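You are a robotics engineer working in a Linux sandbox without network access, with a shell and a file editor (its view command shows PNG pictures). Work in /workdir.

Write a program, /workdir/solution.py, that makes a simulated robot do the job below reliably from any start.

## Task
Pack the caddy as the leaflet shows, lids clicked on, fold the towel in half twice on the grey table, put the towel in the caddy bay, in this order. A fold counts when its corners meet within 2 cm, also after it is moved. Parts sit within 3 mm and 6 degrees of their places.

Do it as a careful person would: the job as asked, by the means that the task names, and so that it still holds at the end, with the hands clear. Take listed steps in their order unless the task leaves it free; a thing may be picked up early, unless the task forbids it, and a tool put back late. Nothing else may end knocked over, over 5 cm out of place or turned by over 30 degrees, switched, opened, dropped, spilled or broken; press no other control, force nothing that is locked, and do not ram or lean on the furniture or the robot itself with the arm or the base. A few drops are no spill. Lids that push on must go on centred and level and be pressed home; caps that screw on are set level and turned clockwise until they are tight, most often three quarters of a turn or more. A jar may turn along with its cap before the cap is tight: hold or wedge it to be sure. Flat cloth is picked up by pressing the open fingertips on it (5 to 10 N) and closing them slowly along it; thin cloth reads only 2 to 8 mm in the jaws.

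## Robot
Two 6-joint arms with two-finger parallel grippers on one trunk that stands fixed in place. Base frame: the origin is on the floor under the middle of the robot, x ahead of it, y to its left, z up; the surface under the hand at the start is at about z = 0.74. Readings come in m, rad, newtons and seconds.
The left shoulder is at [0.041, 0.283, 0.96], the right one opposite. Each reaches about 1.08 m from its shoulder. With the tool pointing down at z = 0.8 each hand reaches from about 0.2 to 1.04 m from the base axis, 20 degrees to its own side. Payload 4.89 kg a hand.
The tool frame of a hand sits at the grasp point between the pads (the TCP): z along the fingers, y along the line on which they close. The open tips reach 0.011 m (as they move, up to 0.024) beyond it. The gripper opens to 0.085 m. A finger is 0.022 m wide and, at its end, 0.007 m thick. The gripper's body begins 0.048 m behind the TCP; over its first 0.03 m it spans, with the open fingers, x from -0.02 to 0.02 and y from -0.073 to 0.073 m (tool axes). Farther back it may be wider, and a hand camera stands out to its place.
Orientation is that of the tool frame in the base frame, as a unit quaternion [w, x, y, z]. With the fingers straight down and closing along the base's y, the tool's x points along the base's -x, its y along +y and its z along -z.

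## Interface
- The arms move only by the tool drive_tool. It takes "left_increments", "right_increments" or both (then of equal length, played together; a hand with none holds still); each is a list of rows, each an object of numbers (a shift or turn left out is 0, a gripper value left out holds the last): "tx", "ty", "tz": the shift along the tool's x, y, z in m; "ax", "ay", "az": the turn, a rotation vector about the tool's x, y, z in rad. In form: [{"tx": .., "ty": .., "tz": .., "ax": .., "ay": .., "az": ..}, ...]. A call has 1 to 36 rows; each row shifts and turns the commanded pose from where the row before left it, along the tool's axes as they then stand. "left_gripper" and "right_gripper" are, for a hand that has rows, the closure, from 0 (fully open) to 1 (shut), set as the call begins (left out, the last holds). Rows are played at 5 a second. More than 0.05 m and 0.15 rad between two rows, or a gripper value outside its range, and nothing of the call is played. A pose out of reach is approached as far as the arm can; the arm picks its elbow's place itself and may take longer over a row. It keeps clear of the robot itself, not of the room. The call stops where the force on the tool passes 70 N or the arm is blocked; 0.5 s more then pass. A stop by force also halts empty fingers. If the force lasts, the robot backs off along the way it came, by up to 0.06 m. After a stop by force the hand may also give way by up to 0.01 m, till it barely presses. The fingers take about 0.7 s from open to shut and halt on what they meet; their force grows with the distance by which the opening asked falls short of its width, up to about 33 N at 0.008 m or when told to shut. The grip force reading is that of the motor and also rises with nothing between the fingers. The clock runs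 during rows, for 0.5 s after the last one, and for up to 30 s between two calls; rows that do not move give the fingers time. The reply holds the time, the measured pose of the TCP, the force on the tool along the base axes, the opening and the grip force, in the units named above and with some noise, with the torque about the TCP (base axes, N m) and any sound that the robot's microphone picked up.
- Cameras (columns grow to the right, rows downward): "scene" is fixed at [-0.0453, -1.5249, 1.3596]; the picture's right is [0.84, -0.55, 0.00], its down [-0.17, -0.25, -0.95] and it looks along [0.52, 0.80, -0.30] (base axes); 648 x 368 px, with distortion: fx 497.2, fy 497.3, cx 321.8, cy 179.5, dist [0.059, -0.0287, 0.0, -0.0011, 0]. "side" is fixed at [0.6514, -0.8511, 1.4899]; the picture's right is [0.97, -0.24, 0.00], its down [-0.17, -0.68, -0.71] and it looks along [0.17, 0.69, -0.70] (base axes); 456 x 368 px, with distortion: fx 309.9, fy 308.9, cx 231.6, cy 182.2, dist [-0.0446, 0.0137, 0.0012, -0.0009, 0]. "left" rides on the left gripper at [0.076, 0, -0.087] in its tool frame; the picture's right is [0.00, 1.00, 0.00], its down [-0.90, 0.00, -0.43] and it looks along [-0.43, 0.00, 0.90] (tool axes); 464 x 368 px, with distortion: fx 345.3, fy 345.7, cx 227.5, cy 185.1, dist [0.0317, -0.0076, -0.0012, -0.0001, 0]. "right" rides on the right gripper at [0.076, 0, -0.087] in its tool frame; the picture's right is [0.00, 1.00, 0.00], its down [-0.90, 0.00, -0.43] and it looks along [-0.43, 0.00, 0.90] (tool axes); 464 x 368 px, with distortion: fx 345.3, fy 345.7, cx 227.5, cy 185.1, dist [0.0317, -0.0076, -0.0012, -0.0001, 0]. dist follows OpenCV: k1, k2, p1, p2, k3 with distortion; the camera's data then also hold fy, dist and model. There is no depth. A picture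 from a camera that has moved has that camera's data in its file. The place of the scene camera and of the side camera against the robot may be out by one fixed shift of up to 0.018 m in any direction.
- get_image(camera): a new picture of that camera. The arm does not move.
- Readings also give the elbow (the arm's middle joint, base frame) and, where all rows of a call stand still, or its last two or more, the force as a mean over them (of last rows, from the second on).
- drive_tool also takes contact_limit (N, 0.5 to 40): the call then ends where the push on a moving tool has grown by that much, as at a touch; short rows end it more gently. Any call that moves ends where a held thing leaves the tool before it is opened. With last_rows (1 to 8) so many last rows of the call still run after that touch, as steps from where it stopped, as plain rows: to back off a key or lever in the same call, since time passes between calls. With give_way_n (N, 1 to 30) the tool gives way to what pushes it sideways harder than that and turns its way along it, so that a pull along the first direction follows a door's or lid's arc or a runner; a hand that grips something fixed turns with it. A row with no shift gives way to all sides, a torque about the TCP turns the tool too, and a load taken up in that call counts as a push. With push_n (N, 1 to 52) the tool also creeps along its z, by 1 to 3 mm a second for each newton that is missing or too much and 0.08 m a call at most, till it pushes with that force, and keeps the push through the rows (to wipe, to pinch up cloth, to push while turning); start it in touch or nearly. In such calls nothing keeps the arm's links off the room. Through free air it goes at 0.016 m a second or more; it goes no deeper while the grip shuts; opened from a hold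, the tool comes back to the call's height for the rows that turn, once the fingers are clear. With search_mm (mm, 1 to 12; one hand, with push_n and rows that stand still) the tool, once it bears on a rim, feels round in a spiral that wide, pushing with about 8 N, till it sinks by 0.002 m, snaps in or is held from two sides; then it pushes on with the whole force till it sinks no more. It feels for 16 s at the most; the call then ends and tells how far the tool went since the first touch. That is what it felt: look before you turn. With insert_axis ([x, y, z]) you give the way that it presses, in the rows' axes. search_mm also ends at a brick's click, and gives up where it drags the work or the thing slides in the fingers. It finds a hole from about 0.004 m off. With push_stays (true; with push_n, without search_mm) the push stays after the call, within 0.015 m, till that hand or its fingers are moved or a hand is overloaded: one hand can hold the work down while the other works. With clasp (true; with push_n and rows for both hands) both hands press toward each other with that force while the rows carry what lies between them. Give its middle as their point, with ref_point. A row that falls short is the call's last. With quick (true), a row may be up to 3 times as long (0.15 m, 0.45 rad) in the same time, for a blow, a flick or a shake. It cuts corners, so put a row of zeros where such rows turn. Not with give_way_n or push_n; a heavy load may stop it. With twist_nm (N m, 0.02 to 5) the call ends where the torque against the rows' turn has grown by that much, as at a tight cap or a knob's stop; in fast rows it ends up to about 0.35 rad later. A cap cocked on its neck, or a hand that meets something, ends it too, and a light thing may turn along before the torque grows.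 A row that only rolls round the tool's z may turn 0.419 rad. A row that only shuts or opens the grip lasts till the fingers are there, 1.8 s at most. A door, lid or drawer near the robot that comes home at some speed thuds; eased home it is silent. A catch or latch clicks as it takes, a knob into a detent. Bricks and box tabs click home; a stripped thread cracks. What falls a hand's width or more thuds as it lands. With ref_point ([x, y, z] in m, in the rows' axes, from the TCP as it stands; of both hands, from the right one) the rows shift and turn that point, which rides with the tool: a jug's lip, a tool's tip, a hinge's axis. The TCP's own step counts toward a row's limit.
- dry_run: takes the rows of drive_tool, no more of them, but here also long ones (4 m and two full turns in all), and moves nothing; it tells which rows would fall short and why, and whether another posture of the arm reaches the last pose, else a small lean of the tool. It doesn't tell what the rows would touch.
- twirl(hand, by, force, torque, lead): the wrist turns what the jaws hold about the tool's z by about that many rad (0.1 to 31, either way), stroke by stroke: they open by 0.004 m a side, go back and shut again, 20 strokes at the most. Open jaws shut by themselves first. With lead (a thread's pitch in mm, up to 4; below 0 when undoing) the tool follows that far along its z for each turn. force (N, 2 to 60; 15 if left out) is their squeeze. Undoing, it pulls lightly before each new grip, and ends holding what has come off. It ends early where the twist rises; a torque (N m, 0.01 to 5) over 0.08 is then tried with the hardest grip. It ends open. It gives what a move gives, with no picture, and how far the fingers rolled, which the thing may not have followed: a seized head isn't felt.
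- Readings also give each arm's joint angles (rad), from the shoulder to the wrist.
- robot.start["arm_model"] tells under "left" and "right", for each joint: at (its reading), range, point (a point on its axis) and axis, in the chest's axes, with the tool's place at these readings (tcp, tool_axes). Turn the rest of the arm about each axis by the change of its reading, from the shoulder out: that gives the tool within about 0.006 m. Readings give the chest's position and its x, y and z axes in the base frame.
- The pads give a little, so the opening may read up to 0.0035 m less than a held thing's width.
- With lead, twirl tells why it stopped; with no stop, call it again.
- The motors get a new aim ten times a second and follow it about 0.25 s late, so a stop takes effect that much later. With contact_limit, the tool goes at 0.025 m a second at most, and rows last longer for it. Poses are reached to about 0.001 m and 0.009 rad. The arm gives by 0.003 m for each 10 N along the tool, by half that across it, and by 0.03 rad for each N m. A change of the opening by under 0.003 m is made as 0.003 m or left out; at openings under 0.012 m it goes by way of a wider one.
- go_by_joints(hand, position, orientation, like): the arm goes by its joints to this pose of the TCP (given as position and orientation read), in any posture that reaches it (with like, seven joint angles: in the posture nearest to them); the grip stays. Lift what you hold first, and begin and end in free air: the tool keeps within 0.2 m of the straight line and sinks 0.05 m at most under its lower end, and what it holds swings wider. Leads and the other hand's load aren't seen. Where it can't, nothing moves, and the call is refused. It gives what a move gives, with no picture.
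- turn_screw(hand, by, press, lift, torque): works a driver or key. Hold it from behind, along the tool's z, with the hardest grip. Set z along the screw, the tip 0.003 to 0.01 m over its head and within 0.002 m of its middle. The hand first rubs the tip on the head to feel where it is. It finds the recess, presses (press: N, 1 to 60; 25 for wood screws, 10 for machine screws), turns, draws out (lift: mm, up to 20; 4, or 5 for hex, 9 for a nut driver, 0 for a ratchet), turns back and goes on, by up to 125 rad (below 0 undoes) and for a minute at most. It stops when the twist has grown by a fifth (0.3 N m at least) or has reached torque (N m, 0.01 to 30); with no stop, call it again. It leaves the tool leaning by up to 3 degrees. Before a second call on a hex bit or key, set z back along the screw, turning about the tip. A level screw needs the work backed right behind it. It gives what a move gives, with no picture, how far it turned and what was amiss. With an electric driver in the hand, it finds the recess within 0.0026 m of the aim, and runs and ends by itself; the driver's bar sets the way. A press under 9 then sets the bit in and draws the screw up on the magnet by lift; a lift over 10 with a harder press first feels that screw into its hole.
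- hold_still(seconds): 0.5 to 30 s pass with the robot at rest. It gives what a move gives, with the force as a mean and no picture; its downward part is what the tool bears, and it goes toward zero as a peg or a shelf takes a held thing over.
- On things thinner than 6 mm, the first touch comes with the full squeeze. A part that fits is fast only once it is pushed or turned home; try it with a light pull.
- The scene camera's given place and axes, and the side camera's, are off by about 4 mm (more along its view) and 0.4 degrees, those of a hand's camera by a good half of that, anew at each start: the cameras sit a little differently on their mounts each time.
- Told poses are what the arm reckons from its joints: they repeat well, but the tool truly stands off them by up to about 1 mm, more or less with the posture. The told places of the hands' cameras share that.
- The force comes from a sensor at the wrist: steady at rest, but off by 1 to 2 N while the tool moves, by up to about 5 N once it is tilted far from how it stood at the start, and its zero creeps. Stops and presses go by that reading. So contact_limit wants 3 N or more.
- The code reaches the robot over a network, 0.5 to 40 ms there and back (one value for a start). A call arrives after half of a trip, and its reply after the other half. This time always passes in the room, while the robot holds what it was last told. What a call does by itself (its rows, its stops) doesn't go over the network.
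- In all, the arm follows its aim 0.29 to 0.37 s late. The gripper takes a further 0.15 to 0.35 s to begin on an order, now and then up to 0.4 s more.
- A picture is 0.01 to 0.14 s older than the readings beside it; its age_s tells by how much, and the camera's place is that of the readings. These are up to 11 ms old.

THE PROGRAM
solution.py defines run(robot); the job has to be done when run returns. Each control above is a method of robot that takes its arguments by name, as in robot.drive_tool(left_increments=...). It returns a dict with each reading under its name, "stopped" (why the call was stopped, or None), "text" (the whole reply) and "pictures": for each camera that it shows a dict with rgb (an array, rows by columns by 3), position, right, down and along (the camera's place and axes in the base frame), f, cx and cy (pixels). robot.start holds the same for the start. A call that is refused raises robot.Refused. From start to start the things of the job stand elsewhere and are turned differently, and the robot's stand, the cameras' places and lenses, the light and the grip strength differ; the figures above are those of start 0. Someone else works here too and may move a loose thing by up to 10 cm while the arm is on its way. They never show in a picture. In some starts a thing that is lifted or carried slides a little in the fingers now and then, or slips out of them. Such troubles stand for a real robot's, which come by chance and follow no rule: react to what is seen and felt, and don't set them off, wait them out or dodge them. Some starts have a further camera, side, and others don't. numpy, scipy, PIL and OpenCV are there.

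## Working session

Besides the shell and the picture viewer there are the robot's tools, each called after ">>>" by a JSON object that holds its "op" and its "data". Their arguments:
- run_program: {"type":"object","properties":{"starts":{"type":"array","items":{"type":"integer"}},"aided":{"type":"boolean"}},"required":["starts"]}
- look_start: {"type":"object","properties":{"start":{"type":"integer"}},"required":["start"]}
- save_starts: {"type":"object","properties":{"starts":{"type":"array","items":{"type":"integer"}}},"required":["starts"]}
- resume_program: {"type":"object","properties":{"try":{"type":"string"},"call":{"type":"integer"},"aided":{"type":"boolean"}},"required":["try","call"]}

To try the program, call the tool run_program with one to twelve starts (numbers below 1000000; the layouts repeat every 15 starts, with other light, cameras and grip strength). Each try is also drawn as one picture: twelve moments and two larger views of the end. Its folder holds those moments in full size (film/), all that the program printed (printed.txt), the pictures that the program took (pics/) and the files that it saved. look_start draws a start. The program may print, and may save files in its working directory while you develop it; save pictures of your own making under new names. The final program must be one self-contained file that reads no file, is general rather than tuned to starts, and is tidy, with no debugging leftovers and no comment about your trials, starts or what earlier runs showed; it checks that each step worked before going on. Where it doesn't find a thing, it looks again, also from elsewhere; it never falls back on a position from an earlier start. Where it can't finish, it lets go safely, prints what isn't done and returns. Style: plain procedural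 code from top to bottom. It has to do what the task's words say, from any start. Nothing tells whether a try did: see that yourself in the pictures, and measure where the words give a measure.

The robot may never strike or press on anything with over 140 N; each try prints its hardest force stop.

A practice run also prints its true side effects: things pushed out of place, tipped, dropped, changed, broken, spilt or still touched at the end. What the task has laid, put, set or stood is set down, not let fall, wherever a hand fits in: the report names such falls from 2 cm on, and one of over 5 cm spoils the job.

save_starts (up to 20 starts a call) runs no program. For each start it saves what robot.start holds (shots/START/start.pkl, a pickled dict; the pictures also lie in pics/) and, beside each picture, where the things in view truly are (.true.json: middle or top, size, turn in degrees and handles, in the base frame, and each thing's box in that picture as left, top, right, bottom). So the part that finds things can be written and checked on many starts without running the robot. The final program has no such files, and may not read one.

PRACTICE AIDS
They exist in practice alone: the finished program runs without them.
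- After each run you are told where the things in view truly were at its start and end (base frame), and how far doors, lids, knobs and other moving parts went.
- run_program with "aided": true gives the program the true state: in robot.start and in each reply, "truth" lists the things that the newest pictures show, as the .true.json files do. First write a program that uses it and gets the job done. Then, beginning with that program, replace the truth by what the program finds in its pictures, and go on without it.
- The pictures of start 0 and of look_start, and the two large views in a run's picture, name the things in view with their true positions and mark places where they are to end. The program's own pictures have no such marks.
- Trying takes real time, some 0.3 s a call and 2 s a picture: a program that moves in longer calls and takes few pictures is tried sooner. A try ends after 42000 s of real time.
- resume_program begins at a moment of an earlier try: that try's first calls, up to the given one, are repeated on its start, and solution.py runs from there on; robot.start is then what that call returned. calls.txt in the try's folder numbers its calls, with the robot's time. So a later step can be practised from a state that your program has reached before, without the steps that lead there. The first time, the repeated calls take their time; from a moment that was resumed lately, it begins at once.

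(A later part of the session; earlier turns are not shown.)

>>> {"op": "run_program", "data": {"starts": [48,49,50,51,52,53,54,55,56,57,58,59], "aided": true}}

```text
start 48: the program ran to its end; ended at 778 s after 481 calls; force stops 0; side effects: none; picture: runs/016_start48/film.png
truly, at the start (base frame, m): training caddy middle [0.77, -0.474, 0.77], turned -87.0 degrees; caddy divider middle [0.965, -0.374, 0.782], turned -90.0 degrees; caddy divider middle [0.965, -0.41, 0.782], turned -90.0 degrees; caddy divider middle [0.965, -0.446, 0.782], turned -90.0 degrees; black stopwatch middle [0.973, -0.536, 0.75], turned 9.0 degrees; sports bottle middle [0.858, -0.229, 0.81], turned 112.0 degrees; sports bottle middle [1.034, 0.133, 0.81], turned 106.0 degrees; sports bottle middle [0.951, -0.066, 0.81], turned -102.0 degrees; sports bottle middle [0.956, -0.201, 0.81], turned -54.0 degrees; bottle lid middle [0.831, -0.035, 0.757], turned -54.0 degrees; bottle lid middle [0.725, -0.146, 0.757], turned -106.0 degrees; bottle lid middle [0.737, -0.227, 0.757], turned -169.0 degrees; bottle lid middle [0.691, -0.051, 0.757], turned -165.0 degrees; towel middle [0.816, 0.234, 0.756], its own corners [[0.887, 0.331, 0.744], [0.895, 0.172, 0.743], [0.808, 0.181, 0.785], [0.65, 0.316, 0.743]], 40% lying open; grey table top [0.945, -0.175, 0.74], turned -90.0 degrees; caddy bay top [0.735, -0.448, 0.744], turned -87.0 degrees
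truly, at the end (base frame, m): training caddy middle [0.768, -0.471, 0.77], turned -87.0 degrees; caddy divider middle [0.858, -0.37, 0.782], turned -87.0 degrees; caddy divider middle [0.861, -0.438, 0.782], turned -87.0 degrees; caddy divider middle [0.865, -0.506, 0.782], turned -87.0 degrees; black stopwatch middle [0.716, -0.611, 0.754], turned -87.0 degrees; sports bottle middle [0.856, -0.337, 0.814], turned 110.0 degrees; sports bottle middle [0.86, -0.404, 0.814], turned 79.0 degrees; sports bottle middle [0.863, -0.474, 0.814], turned -112.0 degrees; sports bottle middle [0.867, -0.541, 0.814], turned -55.0 degrees; bottle lid middle [0.856, -0.337, 0.889], turned -69.0 degrees; bottle lid middle [0.86, -0.404, 0.889], turned -124.0 degrees; bottle lid middle [0.863, -0.474, 0.889], turned -140.0 degrees; bottle lid middle [0.867, -0.541, 0.889], turned 179.0 degrees; towel middle [0.742, -0.444, 0.758], its own corners [[0.802, -0.551, 0.757], [0.78, -0.557, 0.754], [0.786, -0.552, 0.747], [0.791, -0.547, 0.768]], 25% lying open; grey table top [0.945, -0.175, 0.74], turned -90.0 degrees; caddy bay top [0.733, -0.445, 0.744], turned -87.0 degrees

start 49: the program ran to its end; ended at 670 s after 411 calls; force stops 0; side effects: none; picture: runs/016_start49/film.png
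truly, at the start (base frame, m): training caddy middle [0.77, -0.477, 0.77], turned -90.0 degrees; caddy divider middle [0.965, -0.424, 0.782], turned -90.0 degrees; caddy divider middle [0.965, -0.46, 0.782], turned -90.0 degrees; caddy divider middle [0.965, -0.496, 0.782], turned -90.0 degrees; black stopwatch middle [0.901, -0.753, 0.75], turned -17.0 degrees; sports bottle middle [0.914, -0.261, 0.81], turned -102.0 degrees; sports bottle middle [0.927, 0.035, 0.81], turned -37.0 degrees; sports bottle middle [1.006, -0.257, 0.81], turned 91.0 degrees; sports bottle middle [0.946, -0.064, 0.81], turned 97.0 degrees; bottle lid middle [0.69, -0.228, 0.757], turned 74.0 degrees; bottle lid middle [0.664, -0.039, 0.757], turned -147.0 degrees; bottle lid middle [0.849, -0.073, 0.757], turned -64.0 degrees; bottle lid middle [0.798, -0.2, 0.757], turned 117.0 degrees; towel middle [0.789, 0.164, 0.756], its own corners [[0.856, 0.259, 0.744], [0.876, 0.1, 0.743], [0.751, 0.115, 0.81], [0.619, 0.256, 0.743]], 42% lying open; caddy bay top [0.736, -0.449, 0.744], turned -90.0 degrees
truly, at the end (base frame, m): training caddy middle [0.768, -0.476, 0.77], turned -90.0 degrees; caddy divider middle [0.862, -0.38, 0.782], turned -90.0 degrees; caddy divider middle [0.862, -0.449, 0.782], turned -90.0 degrees; caddy divider middle [0.862, -0.516, 0.782], turned -90.0 degrees; black stopwatch middle [0.708, -0.611, 0.754], turned -90.0 degrees; sports bottle middle [0.861, -0.347, 0.814], turned -106.0 degrees; sports bottle middle [0.862, -0.413, 0.814], turned -56.0 degrees; sports bottle middle [0.862, -0.484, 0.814], turned 90.0 degrees; sports bottle middle [0.862, -0.55, 0.814], turned 82.0 degrees; bottle lid middle [0.861, -0.347, 0.889], turned 69.0 degrees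; bottle lid middle [0.862, -0.413, 0.889], turned -169.0 degrees; bottle lid middle [0.862, -0.484, 0.889], turned -79.0 degrees; bottle lid middle [0.862, -0.55, 0.889], turned 111.0 degrees; towel middle [0.735, -0.448, 0.757], its own corners [[0.807, -0.545, 0.757], [0.788, -0.551, 0.753], [0.788, -0.553, 0.747], [0.79, -0.548, 0.773]], 27% lying open; grey table top [0.945, -0.225, 0.74], turned -90.0 degrees; caddy bay top [0.734, -0.449, 0.744], turned -90.0 degrees

start 50: the program ran to its end; ended at 1465 s after 859 calls; force stops 0; side effects: none; picture: runs/016_start50/film.png
truly, at the start (base frame, m): training caddy middle [0.775, -0.338, 0.77], turned -90.0 degrees; caddy divider middle [0.965, -0.274, 0.782], turned -90.0 degrees; caddy divider middle [0.965, -0.31, 0.782], turned -90.0 degrees; caddy divider middle [0.965, -0.346, 0.782], turned -90.0 degrees; black stopwatch middle [0.81, -0.577, 0.75], turned 104.0 degrees; sports bottle middle [0.992, -0.093, 0.81], turned -69.0 degrees; sports bottle middle [0.966, 0.038, 0.81], turned -141.0 degrees; sports bottle middle [0.867, -0.088, 0.81], turned 94.0 degrees; sports bottle middle [0.706, -0.121, 0.81], turned 110.0 degrees; bottle lid middle [0.917, 0.169, 0.757], turned -11.0 degrees; bottle lid middle [0.67, 0.022, 0.757], turned 123.0 degrees; bottle lid middle [0.837, 0.047, 0.757], turned -20.0 degrees; bottle lid middle [0.78, -0.032, 0.757], turned 0.0 degrees; towel middle [0.795, 0.348, 0.756], its own corners [[0.863, 0.45, 0.744], [0.872, 0.287, 0.743], [0.744, 0.201, 0.743], [0.622, 0.431, 0.743]], 44% lying open; grey table top [0.945, -0.075, 0.74], turned -90.0 degrees; caddy bay top [0.741, -0.31, 0.744], turned -90.0 degrees
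truly, at the end (base frame, m): training caddy middle [0.774, -0.338, 0.77], turned -90.0 degrees; caddy divider middle [0.868, -0.242, 0.782], turned -90.0 degrees; caddy divider middle [0.869, -0.31, 0.782], turned -89.0 degrees; caddy divider middle [0.869, -0.378, 0.782], turned -89.0 degrees; black stopwatch middle [0.717, -0.474, 0.754], turned -90.0 degrees; sports bottle middle [0.869, -0.208, 0.814], turned -80.0 degrees; sports bottle middle [0.869, -0.278, 0.814], turned -159.0 degrees; sports bottle middle [0.869, -0.345, 0.814], turned 82.0 degrees; sports bottle middle [0.868, -0.412, 0.814], turned 98.0 degrees; bottle lid middle [0.869, -0.208, 0.889], turned -42.0 degrees; bottle lid middle [0.869, -0.278, 0.889], turned 99.0 degrees; bottle lid middle [0.869, -0.345, 0.889], turned -41.0 degrees; bottle lid middle [0.868, -0.412, 0.889], turned -18.0 degrees; towel middle [0.809, 0.283, 0.749], its own corners [[0.74, 0.427, 0.748], [0.695, 0.448, 0.748], [0.748, 0.071, 0.743], [0.795, 0.104, 0.747]], 51% lying open; grey table top [0.945, -0.075, 0.74], turned -90.0 degrees; caddy bay top [0.74, -0.31, 0.744], turned -90.0 degrees
Not done: the towel isn't folded and in the bay

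start 51: the program ran to its end; ended at 1234 s after 754 calls; force stops 0; side effects: none; picture: runs/016_start51/film.png
truly, at the start (base frame, m): training caddy middle [0.772, -0.348, 0.77], turned -94.0 degrees; caddy divider middle [0.965, -0.274, 0.782], turned -90.0 degrees; caddy divider middle [0.965, -0.31, 0.782], turned -90.0 degrees; caddy divider middle [0.965, -0.346, 0.782], turned -90.0 degrees; black stopwatch middle [0.953, -0.59, 0.75], turned -3.0 degrees; sports bottle middle [1.012, 0.07, 0.81], turned -44.0 degrees; sports bottle middle [0.914, -0.092, 0.81], turned 47.0 degrees; sports bottle middle [0.979, -0.201, 0.81], turned 172.0 degrees; sports bottle middle [0.688, 0.011, 0.81], turned 40.0 degrees; bottle lid middle [0.724, 0.114, 0.757], turned -177.0 degrees; bottle lid middle [0.793, -0.117, 0.757], turned -37.0 degrees; bottle lid middle [0.775, -0.014, 0.757], turned 73.0 degrees; bottle lid middle [0.676, -0.087, 0.757], turned -128.0 degrees; towel middle [0.806, 0.329, 0.756], its own corners [[0.876, 0.424, 0.743], [0.89, 0.267, 0.742], [0.762, 0.206, 0.76], [0.639, 0.424, 0.743]], 43% lying open; caddy bay top [0.74, -0.318, 0.744], turned -94.0 degrees
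truly, at the end (base frame, m): training caddy middle [0.77, -0.347, 0.77], turned -94.0 degrees; caddy divider middle [0.87, -0.257, 0.782], turned -94.0 degrees; caddy divider middle [0.866, -0.325, 0.782], turned -94.0 degrees; caddy divider middle [0.862, -0.393, 0.782], turned -94.0 degrees; black stopwatch middle [0.701, -0.478, 0.754], turned -94.0 degrees; sports bottle middle [1.011, 0.069, 0.81], turned -35.0 degrees; sports bottle middle [0.869, -0.29, 0.814], turned 32.0 degrees; sports bottle middle [0.864, -0.361, 0.814], turned 164.0 degrees; sports bottle middle [0.859, -0.427, 0.814], turned 12.0 degrees; bottle lid middle [0.984, 0.134, 0.757], turned 150.0 degrees; bottle lid middle [0.869, -0.29, 0.889], turned -70.0 degrees; bottle lid middle [0.864, -0.361, 0.889], turned 49.0 degrees; bottle lid middle [0.859, -0.427, 0.889], turned -150.0 degrees; towel middle [0.74, -0.315, 0.759], its own corners [[0.78, -0.428, 0.748], [0.78, -0.419, 0.765], [0.777, -0.423, 0.758], [0.766, -0.432, 0.754]], 25% lying open; grey table top [0.945, -0.075, 0.74], turned -90.0 degrees; caddy bay top [0.738, -0.317, 0.744], turned -94.0 degrees

start 52: the program ran to its end; ended at 808 s after 500 calls; force stops 0; side effects: none; picture: runs/016_start52/film.png
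truly, at the start (base frame, m): training caddy middle [0.775, -0.388, 0.77], turned -90.0 degrees; caddy divider middle [0.965, -0.324, 0.782], turned -90.0 degrees; caddy divider middle [0.965, -0.36, 0.782], turned -90.0 degrees; caddy divider middle [0.965, -0.396, 0.782], turned -90.0 degrees; black stopwatch middle [0.98, -0.552, 0.75], turned 24.0 degrees; sports bottle middle [0.862, -0.067, 0.81], turned -95.0 degrees; sports bottle middle [0.851, 0.055, 0.81], turned 44.0 degrees; sports bottle middle [0.785, -0.167, 0.81], turned -14.0 degrees; sports bottle middle [1.007, -0.167, 0.81], turned -51.0 degrees; bottle lid middle [0.705, -0.159, 0.757], turned 174.0 degrees; bottle lid middle [0.972, -0.04, 0.757], turned 36.0 degrees; bottle lid middle [0.725, 0.085, 0.757], turned 111.0 degrees; bottle lid middle [0.721, -0.075, 0.757], turned -37.0 degrees; towel middle [0.804, 0.278, 0.756], its own corners [[0.889, 0.357, 0.743], [0.885, 0.195, 0.743], [0.785, 0.249, 0.786], [0.657, 0.398, 0.743]], 39% lying open; grey table top [0.945, -0.125, 0.74], turned -90.0 degrees; caddy bay top [0.741, -0.36, 0.744], turned -90.0 degrees
truly, at the end (base frame, m): training caddy middle [0.774, -0.386, 0.77], turned -90.0 degrees; caddy divider middle [0.868, -0.29, 0.782], turned -90.0 degrees; caddy divider middle [0.868, -0.358, 0.782], turned -90.0 degrees; caddy divider middle [0.869, -0.427, 0.782], turned -90.0 degrees; black stopwatch middle [0.715, -0.523, 0.754], turned -90.0 degrees; sports bottle middle [0.866, -0.256, 0.814], turned -110.0 degrees; sports bottle middle [0.868, -0.323, 0.814], turned 21.0 degrees; sports bottle middle [0.867, -0.392, 0.814], turned -24.0 degrees; sports bottle middle [0.868, -0.464, 0.814], turned -56.0 degrees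; bottle lid middle [0.866, -0.256, 0.889], turned 132.0 degrees; bottle lid middle [0.868, -0.323, 0.889], turned 25.0 degrees; bottle lid middle [0.867, -0.392, 0.889], turned 83.0 degrees; bottle lid middle [0.868, -0.464, 0.889], turned -52.0 degrees; towel middle [0.75, -0.354, 0.758], its own corners [[0.807, -0.457, 0.758], [0.788, -0.47, 0.749], [0.793, -0.466, 0.747], [0.797, -0.454, 0.773]], 26% lying open; grey table top [0.945, -0.125, 0.74], turned -90.0 degrees; caddy bay top [0.739, -0.359, 0.744], turned -90.0 degrees

start 53: the program ran to its end; ended at 878 s after 531 calls; force stops 0; side effects: none; picture: runs/016_start53/film.png
truly, at the start (base frame, m): training caddy middle [0.758, -0.419, 0.77], turned -94.0 degrees; caddy divider middle [0.965, -0.374, 0.782], turned -90.0 degrees; caddy divider middle [0.965, -0.41, 0.782], turned -90.0 degrees; caddy divider middle [0.965, -0.446, 0.782], turned -90.0 degrees; black stopwatch middle [0.969, -0.577, 0.75], turned -159.0 degrees; sports bottle middle [1.054, -0.116, 0.81], turned 69.0 degrees; sports bottle middle [0.78, -0.167, 0.81], turned 89.0 degrees; sports bottle middle [0.988, -0.225, 0.81], turned -112.0 degrees; sports bottle middle [0.814, 0.048, 0.81], turned -127.0 degrees; bottle lid middle [1.032, -0.007, 0.757], turned 54.0 degrees; bottle lid middle [0.912, -0.074, 0.757], turned 152.0 degrees; bottle lid middle [0.712, -0.088, 0.757], turned -63.0 degrees; bottle lid middle [0.657, -0.198, 0.757], turned 26.0 degrees; towel middle [0.79, 0.216, 0.757], its own corners [[0.853, 0.314, 0.743], [0.873, 0.16, 0.742], [0.771, 0.123, 0.783], [0.618, 0.298, 0.743]], 41% lying open; grey table top [0.945, -0.175, 0.74], turned -90.0 degrees; caddy bay top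 [0.726, -0.389, 0.744], turned -94.0 degrees
truly, at the end (base frame, m): training caddy middle [0.758, -0.418, 0.77], turned -94.0 degrees; caddy divider middle [0.858, -0.329, 0.782], turned -94.0 degrees; caddy divider middle [0.854, -0.396, 0.782], turned -94.0 degrees; caddy divider middle [0.85, -0.465, 0.782], turned -94.0 degrees; black stopwatch middle [0.69, -0.55, 0.754], turned -94.0 degrees; sports bottle middle [0.861, -0.296, 0.814], turned 55.0 degrees; sports bottle middle [0.857, -0.362, 0.814], turned 75.0 degrees; sports bottle middle [0.851, -0.431, 0.814], turned -119.0 degrees; sports bottle middle [0.847, -0.5, 0.814], turned -153.0 degrees; bottle lid middle [0.861, -0.296, 0.889], turned 34.0 degrees; bottle lid middle [0.857, -0.362, 0.889], turned 135.0 degrees; bottle lid middle [0.851, -0.431, 0.889], turned -82.0 degrees; bottle lid middle [0.847, -0.5, 0.889], turned -46.0 degrees; towel middle [0.728, -0.381, 0.756], its own corners [[0.771, -0.48, 0.772], [0.761, -0.505, 0.754], [0.773, -0.488, 0.752], [0.782, -0.486, 0.761]], 28% lying open; grey table top [0.945, -0.175, 0.74], turned -90.0 degrees; caddy bay top [0.725, -0.388, 0.744], turned -94.0 degrees

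start 54: the program ran to its end; ended at 1638 s after 997 calls; force stops 0; side effects: none; picture: runs/016_start54/film.png
truly, at the start (base frame, m): training caddy middle [0.75, -0.525, 0.77], turned -89.0 degrees; caddy divider middle [0.965, -0.424, 0.782], turned -90.0 degrees; caddy divider middle [0.965, -0.46, 0.782], turned -90.0 degrees; caddy divider middle [0.965, -0.496, 0.782], turned -90.0 degrees; black stopwatch middle [0.885, -0.768, 0.75], turned 74.0 degrees; sports bottle middle [0.857, -0.064, 0.81], turned 41.0 degrees; sports bottle middle [0.923, -0.273, 0.81], turned -129.0 degrees; sports bottle middle [0.995, -0.119, 0.81], turned -101.0 degrees; sports bottle middle [1.016, 0.011, 0.81], turned -29.0 degrees; bottle lid middle [0.723, -0.013, 0.757], turned -169.0 degrees; bottle lid middle [0.73, -0.139, 0.757], turned 172.0 degrees; bottle lid middle [0.823, -0.276, 0.757], turned -6.0 degrees; bottle lid middle [0.652, -0.223, 0.757], turned -81.0 degrees; towel middle [0.788, 0.179, 0.757], its own corners [[0.855, 0.272, 0.744], [0.87, 0.116, 0.742], [0.766, 0.089, 0.79], [0.622, 0.267, 0.743]], 41% lying open; grey table top [0.945, -0.225, 0.74], turned -90.0 degrees; caddy bay top [0.716, -0.497, 0.744], turned -89.0 degrees
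truly, at the end (base frame, m): training caddy middle [0.749, -0.524, 0.77], turned -89.0 degrees; caddy divider middle [0.843, -0.495, 0.782], turned -89.0 degrees; caddy divider middle [0.844, -0.563, 0.782], turned -90.0 degrees; caddy divider middle [1.028, -0.483, 0.751], turned -28.0 degrees; black stopwatch middle [0.691, -0.659, 0.754], turned -89.0 degrees; sports bottle middle [0.841, -0.392, 0.814], turned 27.0 degrees; sports bottle middle [0.844, -0.461, 0.814], turned -135.0 degrees; sports bottle middle [0.845, -0.527, 0.814], turned -108.0 degrees; sports bottle middle [0.844, -0.596, 0.814], turned -46.0 degrees; bottle lid middle [0.841, -0.392, 0.889], turned 171.0 degrees; bottle lid middle [0.844, -0.461, 0.889], turned 159.0 degrees; bottle lid middle [0.845, -0.527, 0.889], turned -12.0 degrees; bottle lid middle [0.844, -0.596, 0.889], turned -87.0 degrees; towel middle [0.721, -0.491, 0.758], its own corners [[0.763, -0.604, 0.751], [0.774, -0.603, 0.756], [0.764, -0.595, 0.764], [0.767, -0.598, 0.747]], 26% lying open; grey table top [0.945, -0.225, 0.74], turned -90.0 degrees; caddy bay top [0.715, -0.497, 0.744], turned -89.0 degrees

start 55: the program ran to its end; ended at 782 s after 472 calls; force stops 0; side effects: none; picture: runs/016_start55/film.png
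truly, at the start (base frame, m): training caddy middle [0.764, -0.369, 0.77], turned -91.0 degrees; caddy divider middle [0.965, -0.274, 0.782], turned -90.0 degrees; caddy divider middle [0.965, -0.31, 0.782], turned -90.0 degrees; caddy divider middle [0.965, -0.346, 0.782], turned -90.0 degrees; black stopwatch middle [0.961, -0.438, 0.75], turned -22.0 degrees; sports bottle middle [0.864, -0.087, 0.81], turned 76.0 degrees; sports bottle middle [0.869, 0.178, 0.81], turned -94.0 degrees; sports bottle middle [1.033, 0.131, 0.81], turned 143.0 degrees; sports bottle middle [0.851, 0.008, 0.81], turned -10.0 degrees; bottle lid middle [0.733, -0.129, 0.757], turned 131.0 degrees; bottle lid middle [0.732, 0.019, 0.757], turned -66.0 degrees; bottle lid middle [0.952, -0.117, 0.757], turned -127.0 degrees; bottle lid middle [0.967, 0.042, 0.757], turned -169.0 degrees; towel middle [0.797, 0.349, 0.756], its own corners [[0.842, 0.454, 0.743], [0.896, 0.293, 0.743], [0.783, 0.316, 0.778], [0.61, 0.401, 0.743]], 42% lying open; grey table top [0.945, -0.075, 0.74], turned -90.0 degrees; caddy bay top [0.731, -0.341, 0.744], turned -91.0 degrees
truly, at the end (base frame, m): training caddy middle [0.764, -0.37, 0.77], turned -91.0 degrees; caddy divider middle [0.861, -0.277, 0.782], turned -91.0 degrees; caddy divider middle [0.859, -0.345, 0.782], turned -91.0 degrees; caddy divider middle [0.857, -0.413, 0.782], turned -91.0 degrees; black stopwatch middle [0.702, -0.503, 0.754], turned -92.0 degrees; sports bottle middle [0.862, -0.243, 0.814], turned 60.0 degrees; sports bottle middle [0.859, -0.311, 0.814], turned -125.0 degrees; sports bottle middle [0.858, -0.378, 0.814], turned 112.0 degrees; sports bottle middle [0.856, -0.447, 0.814], turned -33.0 degrees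; bottle lid middle [0.862, -0.243, 0.889], turned 117.0 degrees; bottle lid middle [0.859, -0.311, 0.889], turned -91.0 degrees; bottle lid middle [0.858, -0.378, 0.889], turned -138.0 degrees; bottle lid middle [0.856, -0.447, 0.889], turned 167.0 degrees; towel middle [0.737, -0.338, 0.758], its own corners [[0.787, -0.449, 0.758], [0.768, -0.449, 0.752], [0.77, -0.453, 0.747], [0.778, -0.445, 0.771]], 26% lying open; grey table top [0.945, -0.075, 0.74], turned -90.0 degrees; caddy bay top [0.731, -0.341, 0.744], turned -91.0 degrees

start 56: the program ran to its end; ended at 699 s after 420 calls; force stops 0; side effects: none; picture: runs/016_start56/film.png
truly, at the start (base frame, m): training caddy middle [0.778, -0.333, 0.77], turned -88.0 degrees; caddy divider middle [0.965, -0.224, 0.782], turned -90.0 degrees; caddy divider middle [0.965, -0.26, 0.782], turned -90.0 degrees; caddy divider middle [0.965, -0.296, 0.782], turned -90.0 degrees; black stopwatch middle [0.886, -0.586, 0.75], turned -71.0 degrees; sports bottle middle [0.977, -0.111, 0.81], turned -65.0 degrees; sports bottle middle [0.662, 0.052, 0.81], turned -147.0 degrees; sports bottle middle [0.831, 0.045, 0.81], turned -83.0 degrees; sports bottle middle [0.963, 0.12, 0.81], turned -25.0 degrees; bottle lid middle [0.842, 0.181, 0.757], turned 168.0 degrees; bottle lid middle [0.788, -0.093, 0.757], turned -141.0 degrees; bottle lid middle [0.693, 0.185, 0.757], turned -128.0 degrees; bottle lid middle [0.879, -0.054, 0.757], turned 169.0 degrees; towel middle [0.834, 0.397, 0.757], its own corners [[0.86, 0.486, 0.743], [0.942, 0.344, 0.746], [0.829, 0.285, 0.783], [0.651, 0.443, 0.743]], 40% lying open; grey table top [0.945, -0.025, 0.74], turned -90.0 degrees; caddy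 bay top [0.743, -0.307, 0.744], turned -88.0 degrees
truly, at the end (base frame, m): training caddy middle [0.777, -0.332, 0.77], turned -88.0 degrees; caddy divider middle [0.869, -0.233, 0.782], turned -88.0 degrees; caddy divider middle [0.871, -0.301, 0.782], turned -88.0 degrees; caddy divider middle [0.873, -0.369, 0.782], turned -88.0 degrees; black stopwatch middle [0.722, -0.47, 0.754], turned -88.0 degrees; sports bottle middle [0.868, -0.199, 0.814], turned -73.0 degrees; sports bottle middle [0.87, -0.268, 0.814], turned -175.0 degrees; sports bottle middle [0.873, -0.335, 0.814], turned -105.0 degrees; sports bottle middle [0.873, -0.403, 0.814], turned -46.0 degrees; bottle lid middle [0.868, -0.199, 0.889], turned 138.0 degrees; bottle lid middle [0.87, -0.268, 0.889], turned -153.0 degrees; bottle lid middle [0.873, -0.335, 0.889], turned -162.0 degrees; bottle lid middle [0.873, -0.403, 0.889], turned 155.0 degrees; towel middle [0.825, 0.039, 0.745], its own corners [[0.599, 0.078, 0.743], [0.72, -0.166, 0.743], [0.866, -0.031, 0.748], [0.904, 0.232, 0.744]], 79% lying open; grey table top [0.945, -0.025, 0.74], turned -90.0 degrees; caddy bay top [0.742, -0.306, 0.744], turned -88.0 degrees
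Not done: the towel isn't folded and in the bay

start 57: the program ran to its end; ended at 753 s after 471 calls; force stops 0; side effects: none; picture: runs/016_start57/film.png
truly, at the start (base frame, m): training caddy middle [0.761, -0.395, 0.77], turned -84.0 degrees; caddy divider middle [0.965, -0.224, 0.782], turned -90.0 degrees; caddy divider middle [0.965, -0.26, 0.782], turned -90.0 degrees; caddy divider middle [0.965, -0.296, 0.782], turned -90.0 degrees; black stopwatch middle [0.972, -0.38, 0.75], turned -154.0 degrees; sports bottle middle [0.725, -0.128, 0.81], turned -108.0 degrees; sports bottle middle [0.799, -0.015, 0.81], turned 115.0 degrees; sports bottle middle [1.038, -0.076, 0.81], turned 89.0 degrees; sports bottle middle [0.92, -0.006, 0.81], turned 98.0 degrees; bottle lid middle [0.878, 0.157, 0.757], turned -149.0 degrees; bottle lid middle [0.732, 0.133, 0.757], turned -67.0 degrees; bottle lid middle [0.675, -0.007, 0.757], turned -171.0 degrees; bottle lid middle [0.897, -0.099, 0.757], turned 44.0 degrees; towel middle [0.859, 0.318, 0.756], its own corners [[0.93, 0.416, 0.743], [0.938, 0.256, 0.743], [0.853, 0.263, 0.773], [0.692, 0.411, 0.743]], 41% lying open; grey table top [0.945, -0.025, 0.74], turned -90.0 degrees; caddy bay top [0.724, -0.372, 0.744], turned -84.0 degrees
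truly, at the end (base frame, m): training caddy middle [0.76, -0.395, 0.77], turned -84.0 degrees; caddy divider middle [0.843, -0.29, 0.782], turned -84.0 degrees; caddy divider middle [0.851, -0.358, 0.782], turned -84.0 degrees; caddy divider middle [0.858, -0.425, 0.782], turned -84.0 degrees; black stopwatch middle [0.716, -0.537, 0.754], turned -83.0 degrees; sports bottle middle [0.839, -0.256, 0.814], turned -114.0 degrees; sports bottle middle [0.848, -0.325, 0.814], turned 103.0 degrees; sports bottle middle [0.855, -0.392, 0.814], turned 81.0 degrees; sports bottle middle [0.863, -0.46, 0.814], turned 86.0 degrees; bottle lid middle [0.839, -0.256, 0.889], turned -174.0 degrees; bottle lid middle [0.848, -0.325, 0.889], turned -91.0 degrees; bottle lid middle [0.855, -0.392, 0.889], turned 172.0 degrees; bottle lid middle [0.863, -0.46, 0.889], turned 38.0 degrees; towel middle [0.718, -0.373, 0.758], its own corners [[0.795, -0.466, 0.756], [0.773, -0.479, 0.755], [0.779, -0.473, 0.747], [0.777, -0.469, 0.775]], 27% lying open; grey table top [0.945, -0.025, 0.74], turned -90.0 degrees; caddy bay top [0.723, -0.372, 0.744], turned -84.0 degrees

start 58: the program ran to its end; ended at 784 s after 486 calls; force stops 0; side effects: none; picture: runs/016_start58/film.png
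truly, at the start (base frame, m): training caddy middle [0.767, -0.477, 0.77], turned -89.0 degrees; caddy divider middle [0.965, -0.424, 0.782], turned -90.0 degrees; caddy divider middle [0.965, -0.46, 0.782], turned -90.0 degrees; caddy divider middle [0.965, -0.496, 0.782], turned -90.0 degrees; black stopwatch middle [0.902, -0.708, 0.75], turned 11.0 degrees; sports bottle middle [0.904, -0.064, 0.81], turned 96.0 degrees; sports bottle middle [0.861, -0.235, 0.81], turned -55.0 degrees; sports bottle middle [0.701, -0.241, 0.81], turned 72.0 degrees; sports bottle middle [0.947, -0.193, 0.81], turned -88.0 degrees; bottle lid middle [0.777, -0.143, 0.757], turned 144.0 degrees; bottle lid middle [0.98, -0.276, 0.757], turned -65.0 degrees; bottle lid middle [0.669, -0.055, 0.757], turned -155.0 degrees; bottle lid middle [0.802, -0.037, 0.757], turned -94.0 degrees; towel middle [0.823, 0.186, 0.758], its own corners [[0.888, 0.278, 0.743], [0.902, 0.121, 0.743], [0.806, 0.122, 0.809], [0.656, 0.267, 0.743]], 39% lying open; grey table top [0.945, -0.225, 0.74], turned -90.0 degrees; caddy bay top [0.732, -0.45, 0.744], turned -89.0 degrees
truly, at the end (base frame, m): training caddy middle [0.763, -0.473, 0.77], turned -89.0 degrees; caddy divider middle [0.856, -0.376, 0.782], turned -90.0 degrees; caddy divider middle [0.857, -0.445, 0.782], turned -89.0 degrees; caddy divider middle [0.858, -0.512, 0.782], turned -89.0 degrees; black stopwatch middle [0.706, -0.609, 0.754], turned -89.0 degrees; sports bottle middle [0.856, -0.341, 0.814], turned 81.0 degrees; sports bottle middle [0.857, -0.409, 0.814], turned -58.0 degrees; sports bottle middle [0.859, -0.477, 0.814], turned 73.0 degrees; sports bottle middle [0.859, -0.546, 0.814], turned -94.0 degrees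; bottle lid middle [0.856, -0.341, 0.889], turned 133.0 degrees; bottle lid middle [0.857, -0.409, 0.889], turned -65.0 degrees; bottle lid middle [0.859, -0.477, 0.889], turned -172.0 degrees; bottle lid middle [0.859, -0.546, 0.889], turned -111.0 degrees; towel middle [0.738, -0.443, 0.757], its own corners [[0.794, -0.555, 0.757], [0.778, -0.555, 0.753], [0.784, -0.547, 0.747], [0.781, -0.55, 0.774]], 27% lying open; grey table top [0.945, -0.225, 0.74], turned -90.0 degrees; caddy bay top [0.728, -0.446, 0.744], turned -89.0 degrees

start 59: the program ran to its end; ended at 859 s after 506 calls; force stops 0; side effects: none; picture: runs/016_start59/film.png
truly, at the start (base frame, m): training caddy middle [0.757, -0.336, 0.77], turned -88.0 degrees; caddy divider middle [0.965, -0.274, 0.782], turned -90.0 degrees; caddy divider middle [0.965, -0.31, 0.782], turned -90.0 degrees; caddy divider middle [0.965, -0.346, 0.782], turned -90.0 degrees; black stopwatch middle [0.973, -0.444, 0.75], turned 143.0 degrees; sports bottle middle [1.017, -0.046, 0.81], turned -141.0 degrees; sports bottle middle [0.729, -0.088, 0.81], turned -31.0 degrees; sports bottle middle [0.828, -0.101, 0.81], turned 156.0 degrees; sports bottle middle [0.698, 0.025, 0.81], turned 102.0 degrees; bottle lid middle [0.998, 0.133, 0.757], turned 96.0 degrees; bottle lid middle [0.965, -0.192, 0.757], turned 130.0 degrees; bottle lid middle [0.908, 0.124, 0.757], turned 125.0 degrees; bottle lid middle [0.823, 0.002, 0.757], turned -69.0 degrees; towel middle [0.798, 0.34, 0.756], its own corners [[0.865, 0.443, 0.743], [0.878, 0.291, 0.742], [0.72, 0.183, 0.743], [0.653, 0.434, 0.743]], 41% lying open; grey table top [0.945, -0.075, 0.74], turned -90.0 degrees; caddy bay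 top [0.723, -0.31, 0.744], turned -88.0 degrees
truly, at the end (base frame, m): training caddy middle [0.756, -0.335, 0.77], turned -88.0 degrees; caddy divider middle [0.847, -0.237, 0.782], turned -88.0 degrees; caddy divider middle [0.849, -0.304, 0.782], turned -88.0 degrees; caddy divider middle [0.852, -0.372, 0.782], turned -88.0 degrees; black stopwatch middle [0.701, -0.472, 0.754], turned -88.0 degrees; sports bottle middle [0.846, -0.203, 0.814], turned -153.0 degrees; sports bottle middle [0.849, -0.27, 0.814], turned -45.0 degrees; sports bottle middle [0.851, -0.339, 0.814], turned 145.0 degrees; sports bottle middle [0.853, -0.406, 0.814], turned 79.0 degrees; bottle lid middle [0.846, -0.203, 0.889], turned 70.0 degrees; bottle lid middle [0.849, -0.27, 0.889], turned 126.0 degrees; bottle lid middle [0.851, -0.339, 0.889], turned 98.0 degrees; bottle lid middle [0.853, -0.406, 0.889], turned -87.0 degrees; towel middle [0.729, -0.301, 0.758], its own corners [[0.769, -0.413, 0.747], [0.778, -0.405, 0.761], [0.783, -0.407, 0.747], [0.762, -0.417, 0.754]], 26% lying open; grey table top [0.945, -0.075, 0.74], turned -90.0 degrees; caddy bay top [0.721, -0.309, 0.744], turned -88.0 degrees
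```

```bash
cd /workdir && for s in 48 49 50 51 52 53 54 55 56 57 58 59; do echo "== $s"; grep -E "Trying again|GAVE UP|Not done|variant|PACKED|rectangle|left the tool|heard: (a )?thud" runs/016_start$s/log.txt | grep -v "stops so far" | cut -c1-170; done
```

```text
== 48
[ 568.7 c347] PACKED
[ 568.7 c347] variant 9 {'inset2': 0.028, 'offset': 0.03, 'tilt3': 45, 'again': False} middle 0.0200
[ 700.3 c433] rectangle [0.212  0.2827 0.212  0.279 ] 0.0591 [[0.5759999999999997, -0.11899999999999944], [0.7880000000000077, -0.12099999999999944], [0.7890000000000073,
[ 744.5 c464] rectangle [0.2172 0.1511 0.2184 0.145 ] 0.0329 [[0.5740000000000011, -0.12599999999999945], [0.7910000000000097, -0.13599999999999945], [0.7953333333333426,
[ 777.3 c481] rectangle [0.2141 0.1431 0.2111 0.1378] 0.0303 [[-0.10937265608353156, -0.07427699098039821], [0.10407039890534517, -0.09041407895189846], [0.11000065779957
== 49
[ 461.8 c277] PACKED
[ 461.8 c277] variant 10 {'inset2': 0.022, 'offset': 0.042, 'tilt3': 45, 'again': False} middle 0.0200
[ 592.8 c363] rectangle [0.2093 0.281  0.2087 0.28  ] 0.0588 [[0.5776666666666667, -0.12099999999999944], [0.7870000000000078, -0.12099999999999944], [0.7870000000000079,
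[ 637.5 c394] rectangle [0.2191 0.146  0.2227 0.142 ] 0.0325 [[0.5780000000000002, -0.12899999999999945], [0.7970000000000096, -0.13499999999999945], [0.7996666666666762,
[ 669.9 c411] rectangle [0.215  0.142  0.2146 0.144 ] 0.0308 [[-0.1062805008647973, -0.07581551465266655], [0.10871088321937127, -0.0779995890708924], [0.1084460085607325
== 50
[ 593.6 c360] PACKED
[ 593.6 c360] variant 11 {'inset2': 0.028, 'offset': 0.042, 'tilt3': 45, 'again': False} middle 0.0664
[ 766.8 c462] Trying again: the towel doesn't lie open
[ 791.3 c480]    ! haul<trail<spread<do_towel ['stopped in row 3 (left hand): the held thing left the tool; the commanded pose is now the measured one']
[ 791.3 c480] Trying again: the towel slipped or caught: stopped in row 3 (left hand): the held thing left the tool; the commanded pose is now the measured one
[ 994.4 c593] Trying again: can't make out a short side of the towel
[1195.0 c705] Trying again: can't make out a short side of the towel
[1351.8 c794] Trying again: can't make out a short side of the towel
[1463.5 c858] Trying again: can't make out a short side of the towel
[1465.0 c859] Not done: the towel isn't folded and in the bay
== 51
[  67.5 c44]    ! move<pick_divider<insert_divider ['stopped in row 5 (right hand): the held thing left the tool; the commanded pose is now the measured one']
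[  67.5 c44] Trying again: what the hand held slipped out of the fingers
[ 153.6 c96]    ! move<carry<stow_bottle ['stopped in row 5 (right hand): the held thing left the tool; the commanded pose is now the measured one']
[ 153.6 c96] Trying again: what the hand held slipped out of the fingers
[ 265.0 c157]    ! wait<set_jaws<close_on<pick ['stopped in row 1 (left hand): the held thing left the tool; the commanded pose is now the measured one']
[ 267.5 c159] Trying again: missed the red bottle
[ 281.9 c168] Trying again: the red bottle isn't where it was seen
[ 298.7 c179] Trying again: the red bottle isn't where it was seen
[ 304.9 c182] GAVE UP gave up after several tries
[ 363.5 c218] Trying again: missed the orange lid
[ 518.3 c322] PACKED
[ 518.3 c322] variant 12 {'inset2': 0.022, 'offset': 0.03, 'tilt3': 35, 'again': True} middle 0.0661
[ 624.6 c383] Trying again: can't make out a short side of the towel
[ 763.1 c471] rectangle [0.214  0.2827 0.208  0.282 ] 0.0592 [[0.5750000000000007, -0.0769999999999994], [0.789000000000008, -0.07666666666666606], [0.7830000000000085, 0
[ 810.4 c502] rectangle [0.22  0.145 0.222 0.143] 0.0324 [[0.5729999999999995, -0.08599999999999941], [0.7930000000000091, -0.08799999999999941], [0.7960000000000088, 0.0
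[ 841.8 c519] rectangle [0.2146 0.1415 0.2077 0.1415] 0.0304 [[-0.10712387538550819, -0.07407938457292128], [0.10687351458377051, -0.0905909472707023], [0.114470684775753
[ 841.8 c519] Trying again: practice: once more
[1026.3 c619] Trying again: can't make out a short side of the towel
[1160.3 c706] rectangle [0.2108 0.282  0.209  0.279 ] 0.0588 [[0.5751666666666673, -0.0739999999999994], [0.786000000000008, -0.0749999999999994], [0.7850000000000081, 0.
[1204.9 c737] rectangle [0.2181 0.1484 0.2183 0.143 ] 0.0323 [[0.5720000000000011, -0.08299999999999941], [0.7900000000000101, -0.09033333333333275], [0.792333333333343, 
[1233.4 c754] rectangle [0.2155 0.1414 0.2115 0.1301] 0.0287 [[-0.1084229948947951, -0.06440096695790246], [0.10648365731432613, -0.07975342079119525], [0.110086509317308
== 52
[ 592.7 c365] PACKED
[ 592.7 c365] variant 13 {'inset2': 0.028, 'offset': 0.03, 'tilt3': 35, 'again': False} middle 0.0208
[ 726.9 c452] rectangle [0.215  0.2827 0.2105 0.28  ] 0.0592 [[0.5760000000000001, -0.11999999999999944], [0.791000000000007, -0.1206666666666661], [0.7900000000000073, 0
[ 776.2 c483] rectangle [0.2221 0.147  0.223  0.1433] 0.0327 [[0.5750000000000002, -0.12599999999999945], [0.7970000000000091, -0.13399999999999945], [0.8000000000000088,
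[ 807.5 c500] rectangle [0.222  0.1423 0.214  0.1353] 0.0299 [[-0.10768299441949919, -0.07713080445642839], [0.11400062551759793, -0.08808639996535549], [0.11600079434185
== 53
[ 560.2 c331] PACKED
[ 560.2 c331] variant 14 {'inset2': 0.022, 'offset': 0.042, 'tilt3': 35, 'again': False} middle 0.0200
[ 654.1 c390] Trying again: the towel doesn't lie open
[ 798.8 c483] rectangle [0.2097 0.2843 0.2101 0.286 ] 0.0598 [[0.5726666666666675, -0.10866666666666609], [0.7823333333333412, -0.11299999999999943], [0.7850000000000077,
[ 845.2 c514] rectangle [0.228  0.1482 0.2291 0.1505] 0.0342 [[0.5690000000000031, -0.11349999999999943], [0.7970000000000104, -0.11649999999999944], [0.7960000000000105,
[ 878.1 c531] rectangle [0.2304 0.1446 0.2169 0.1474] 0.0322 [[-0.11100527049956908, -0.07009702197393264], [0.1190693959681983, -0.08303061872734545], [0.119931997859776
== 54
[  35.6 c24]    ! move<pick_divider<insert_divider ['stopped in row 5 (right hand): the held thing left the tool; the commanded pose is now the measured one']
[  35.6 c24] Trying again: what the hand held slipped out of the fingers
[ 109.8 c71] Trying again: no divider seen in the rack
[ 119.6 c78] Trying again: no divider seen in the rack
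[ 129.5 c85] Trying again: no divider seen in the rack
[ 131.8 c88] GAVE UP gave up after several tries
[ 549.8 c338] PACKED
[ 549.8 c338] variant 0 {'inset2': 0.022, 'offset': 0.03, 'tilt3': 45, 'again': True} middle 0.0200
[ 680.6 c424] rectangle [0.207  0.282  0.2073 0.2797] 0.0584 [[0.5750000000000001, -0.1176666666666661], [0.7820000000000072, -0.11899999999999944], [0.784000000000007, 0
[ 729.3 c455] rectangle [0.2138 0.149  0.2185 0.1417] 0.0319 [[0.5750000000000001, -0.12799999999999945], [0.7886666666666763, -0.13399999999999945], [0.7923333333333425,
[ 759.5 c472] rectangle [0.2103 0.138  0.2133 0.1249] 0.0281 [[-0.10441606375151441, -0.06683605273661414], [0.10538257270971192, -0.08185013101967556], [0.11136965773452
[ 759.5 c472] Trying again: the towel's corners don't meet
[1006.8 c617] rectangle [0.207  0.282  0.204  0.2863] 0.0589 [[0.575000000000001, -0.11999999999999944], [0.7820000000000072, -0.11999999999999944], [0.786000000000007, 0
[1055.5 c648] rectangle [0.2094 0.1474 0.2126 0.147 ] 0.0319 [[0.5779999999999993, -0.12333333333333278], [0.7870000000000089, -0.13666666666666613], [0.7901666666666751,
[1090.0 c665] rectangle [0.2036 0.1407 0.2048 0.14  ] 0.0294 [[-0.09439009587617213, -0.06687558332654507], [0.10830339577447175, -0.08568770873112233], [0.11665886240281
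[1090.0 c665] Trying again: practice: once more
[1270.4 c765] Trying again: can't make out a short side of the towel
[1418.3 c855] Trying again: can't make out a short side of the towel
[1558.6 c949] rectangle [0.2137 0.2827 0.213  0.2787] 0.0590 [[0.5719999999999993, -0.1166666666666661], [0.7856666666666746, -0.11899999999999944], [0.7860000000000077, 
[1608.0 c980] rectangle [0.2171 0.15   0.221  0.1435] 0.0324 [[0.5710000000000002, -0.12633333333333277], [0.788000000000009, -0.13099999999999945], [0.7910000000000087, 
[1637.3 c997] rectangle [0.209  0.1413 0.2108 0.133 ] 0.0292 [[-0.10143374865797807, -0.06882719099081869], [0.10701403676567235, -0.08385883842495989], [0.11551859447874
== 55
[ 572.4 c336] PACKED
[ 572.4 c336] variant 1 {'inset2': 0.028, 'offset': 0.03, 'tilt3': 45, 'again': False} middle 0.0378
[ 704.6 c424] rectangle [0.209  0.283  0.208  0.2813] 0.0588 [[0.5740000000000002, -0.10599999999999943], [0.7830000000000074, -0.10633333333333277], [0.7840000000000072,
[ 750.4 c455] rectangle [0.2171 0.151  0.221  0.1457] 0.0331 [[0.573, -0.1156666666666661], [0.7900000000000094, -0.12299999999999944], [0.7930000000000091, 0.02800000000
[ 781.9 c472] rectangle [0.211  0.1395 0.2119 0.1307] 0.0291 [[-0.10316799302616668, -0.06824080500922892], [0.1072463222708444, -0.08419957144286888], [0.112873418859140
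== 56
[ 533.2 c313] PACKED
[ 533.2 c313] variant 2 {'inset2': 0.022, 'offset': 0.042, 'tilt3': 45, 'again': False} middle 0.0777
[ 632.1 c374] Trying again: a corner of the towel isn't square
[ 644.9 c383] Trying again: a corner of the towel isn't square
[ 657.4 c392] Trying again: a corner of the towel isn't square
[ 670.1 c401] Trying again: a corner of the towel isn't square
[ 684.5 c410] Trying again: a corner of the towel isn't square
[ 697.2 c419] Trying again: a corner of the towel isn't square
[ 698.9 c420] Not done: the towel isn't folded and in the bay
== 57
[ 545.2 c337] PACKED
[ 545.2 c337] variant 3 {'inset2': 0.028, 'offset': 0.042, 'tilt3': 45, 'again': False} middle 0.0229
[ 675.3 c423] rectangle [0.2098 0.2823 0.209  0.28  ] 0.0590 [[0.5741666666666668, -0.11899999999999944], [0.7840000000000078, -0.1196666666666661], [0.7840000000000078, 
[ 720.6 c454] rectangle [0.2191 0.151  0.22   0.1497] 0.0336 [[0.5750000000000006, -0.12999999999999945], [0.7940000000000095, -0.13499999999999945], [0.7960000000000093,
[ 752.5 c471] rectangle [0.2172 0.1411 0.2159 0.1425] 0.0310 [[-0.10928682542139517, -0.06591356532737169], [0.1076916622415374, -0.07494409311284606], [0.109402469537696
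== 58
[ 565.9 c352] PACKED
[ 565.9 c352] variant 4 {'inset2': 0.022, 'offset': 0.03, 'tilt3': 35, 'again': False} middle 0.0200
[ 700.5 c438] rectangle [0.212  0.2827 0.208  0.2822] 0.0591 [[0.5720000000000005, -0.12149999999999944], [0.7840000000000079, -0.12199999999999944], [0.7840000000000078,
[ 750.1 c469] rectangle [0.2162 0.1518 0.2183 0.1407] 0.0320 [[0.5739999999999991, -0.12566666666666612], [0.7890000000000073, -0.14866666666666614], [0.7960000000000066,
[ 783.6 c486] rectangle [0.2114 0.146  0.2111 0.143 ] 0.0312 [[-0.10460438223525777, -0.07577596302633564], [0.10568064150698996, -0.09722004577795984], [0.11451960956352
== 59
[ 512.2 c288] Trying again: the fingers met something at the yellow bottle
[ 525.6 c299] Trying again: the fingers met something at the yellow bottle
[ 608.0 c353] PACKED
[ 608.0 c353] variant 5 {'inset2': 0.028, 'offset': 0.03, 'tilt3': 35, 'again': False} middle 0.0747
[ 778.8 c458] rectangle [0.212  0.2807 0.209  0.279 ] 0.0588 [[0.5750000000000005, -0.06399999999999939], [0.787000000000008, -0.06499999999999939], [0.7850000000000081, 
[ 826.2 c489] rectangle [0.2227 0.1467 0.2201 0.1441] 0.0326 [[0.5710000000000014, -0.0709999999999994], [0.7935000000000099, -0.08033333333333274], [0.7960000000000096, 
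[ 858.9 c506] rectangle [0.2133 0.1436 0.2103 0.1402] 0.0303 [[-0.10087335667830069, -0.07482946410881605], [0.11167659755899369, -0.09294469600890581], [0.11978605669664
```

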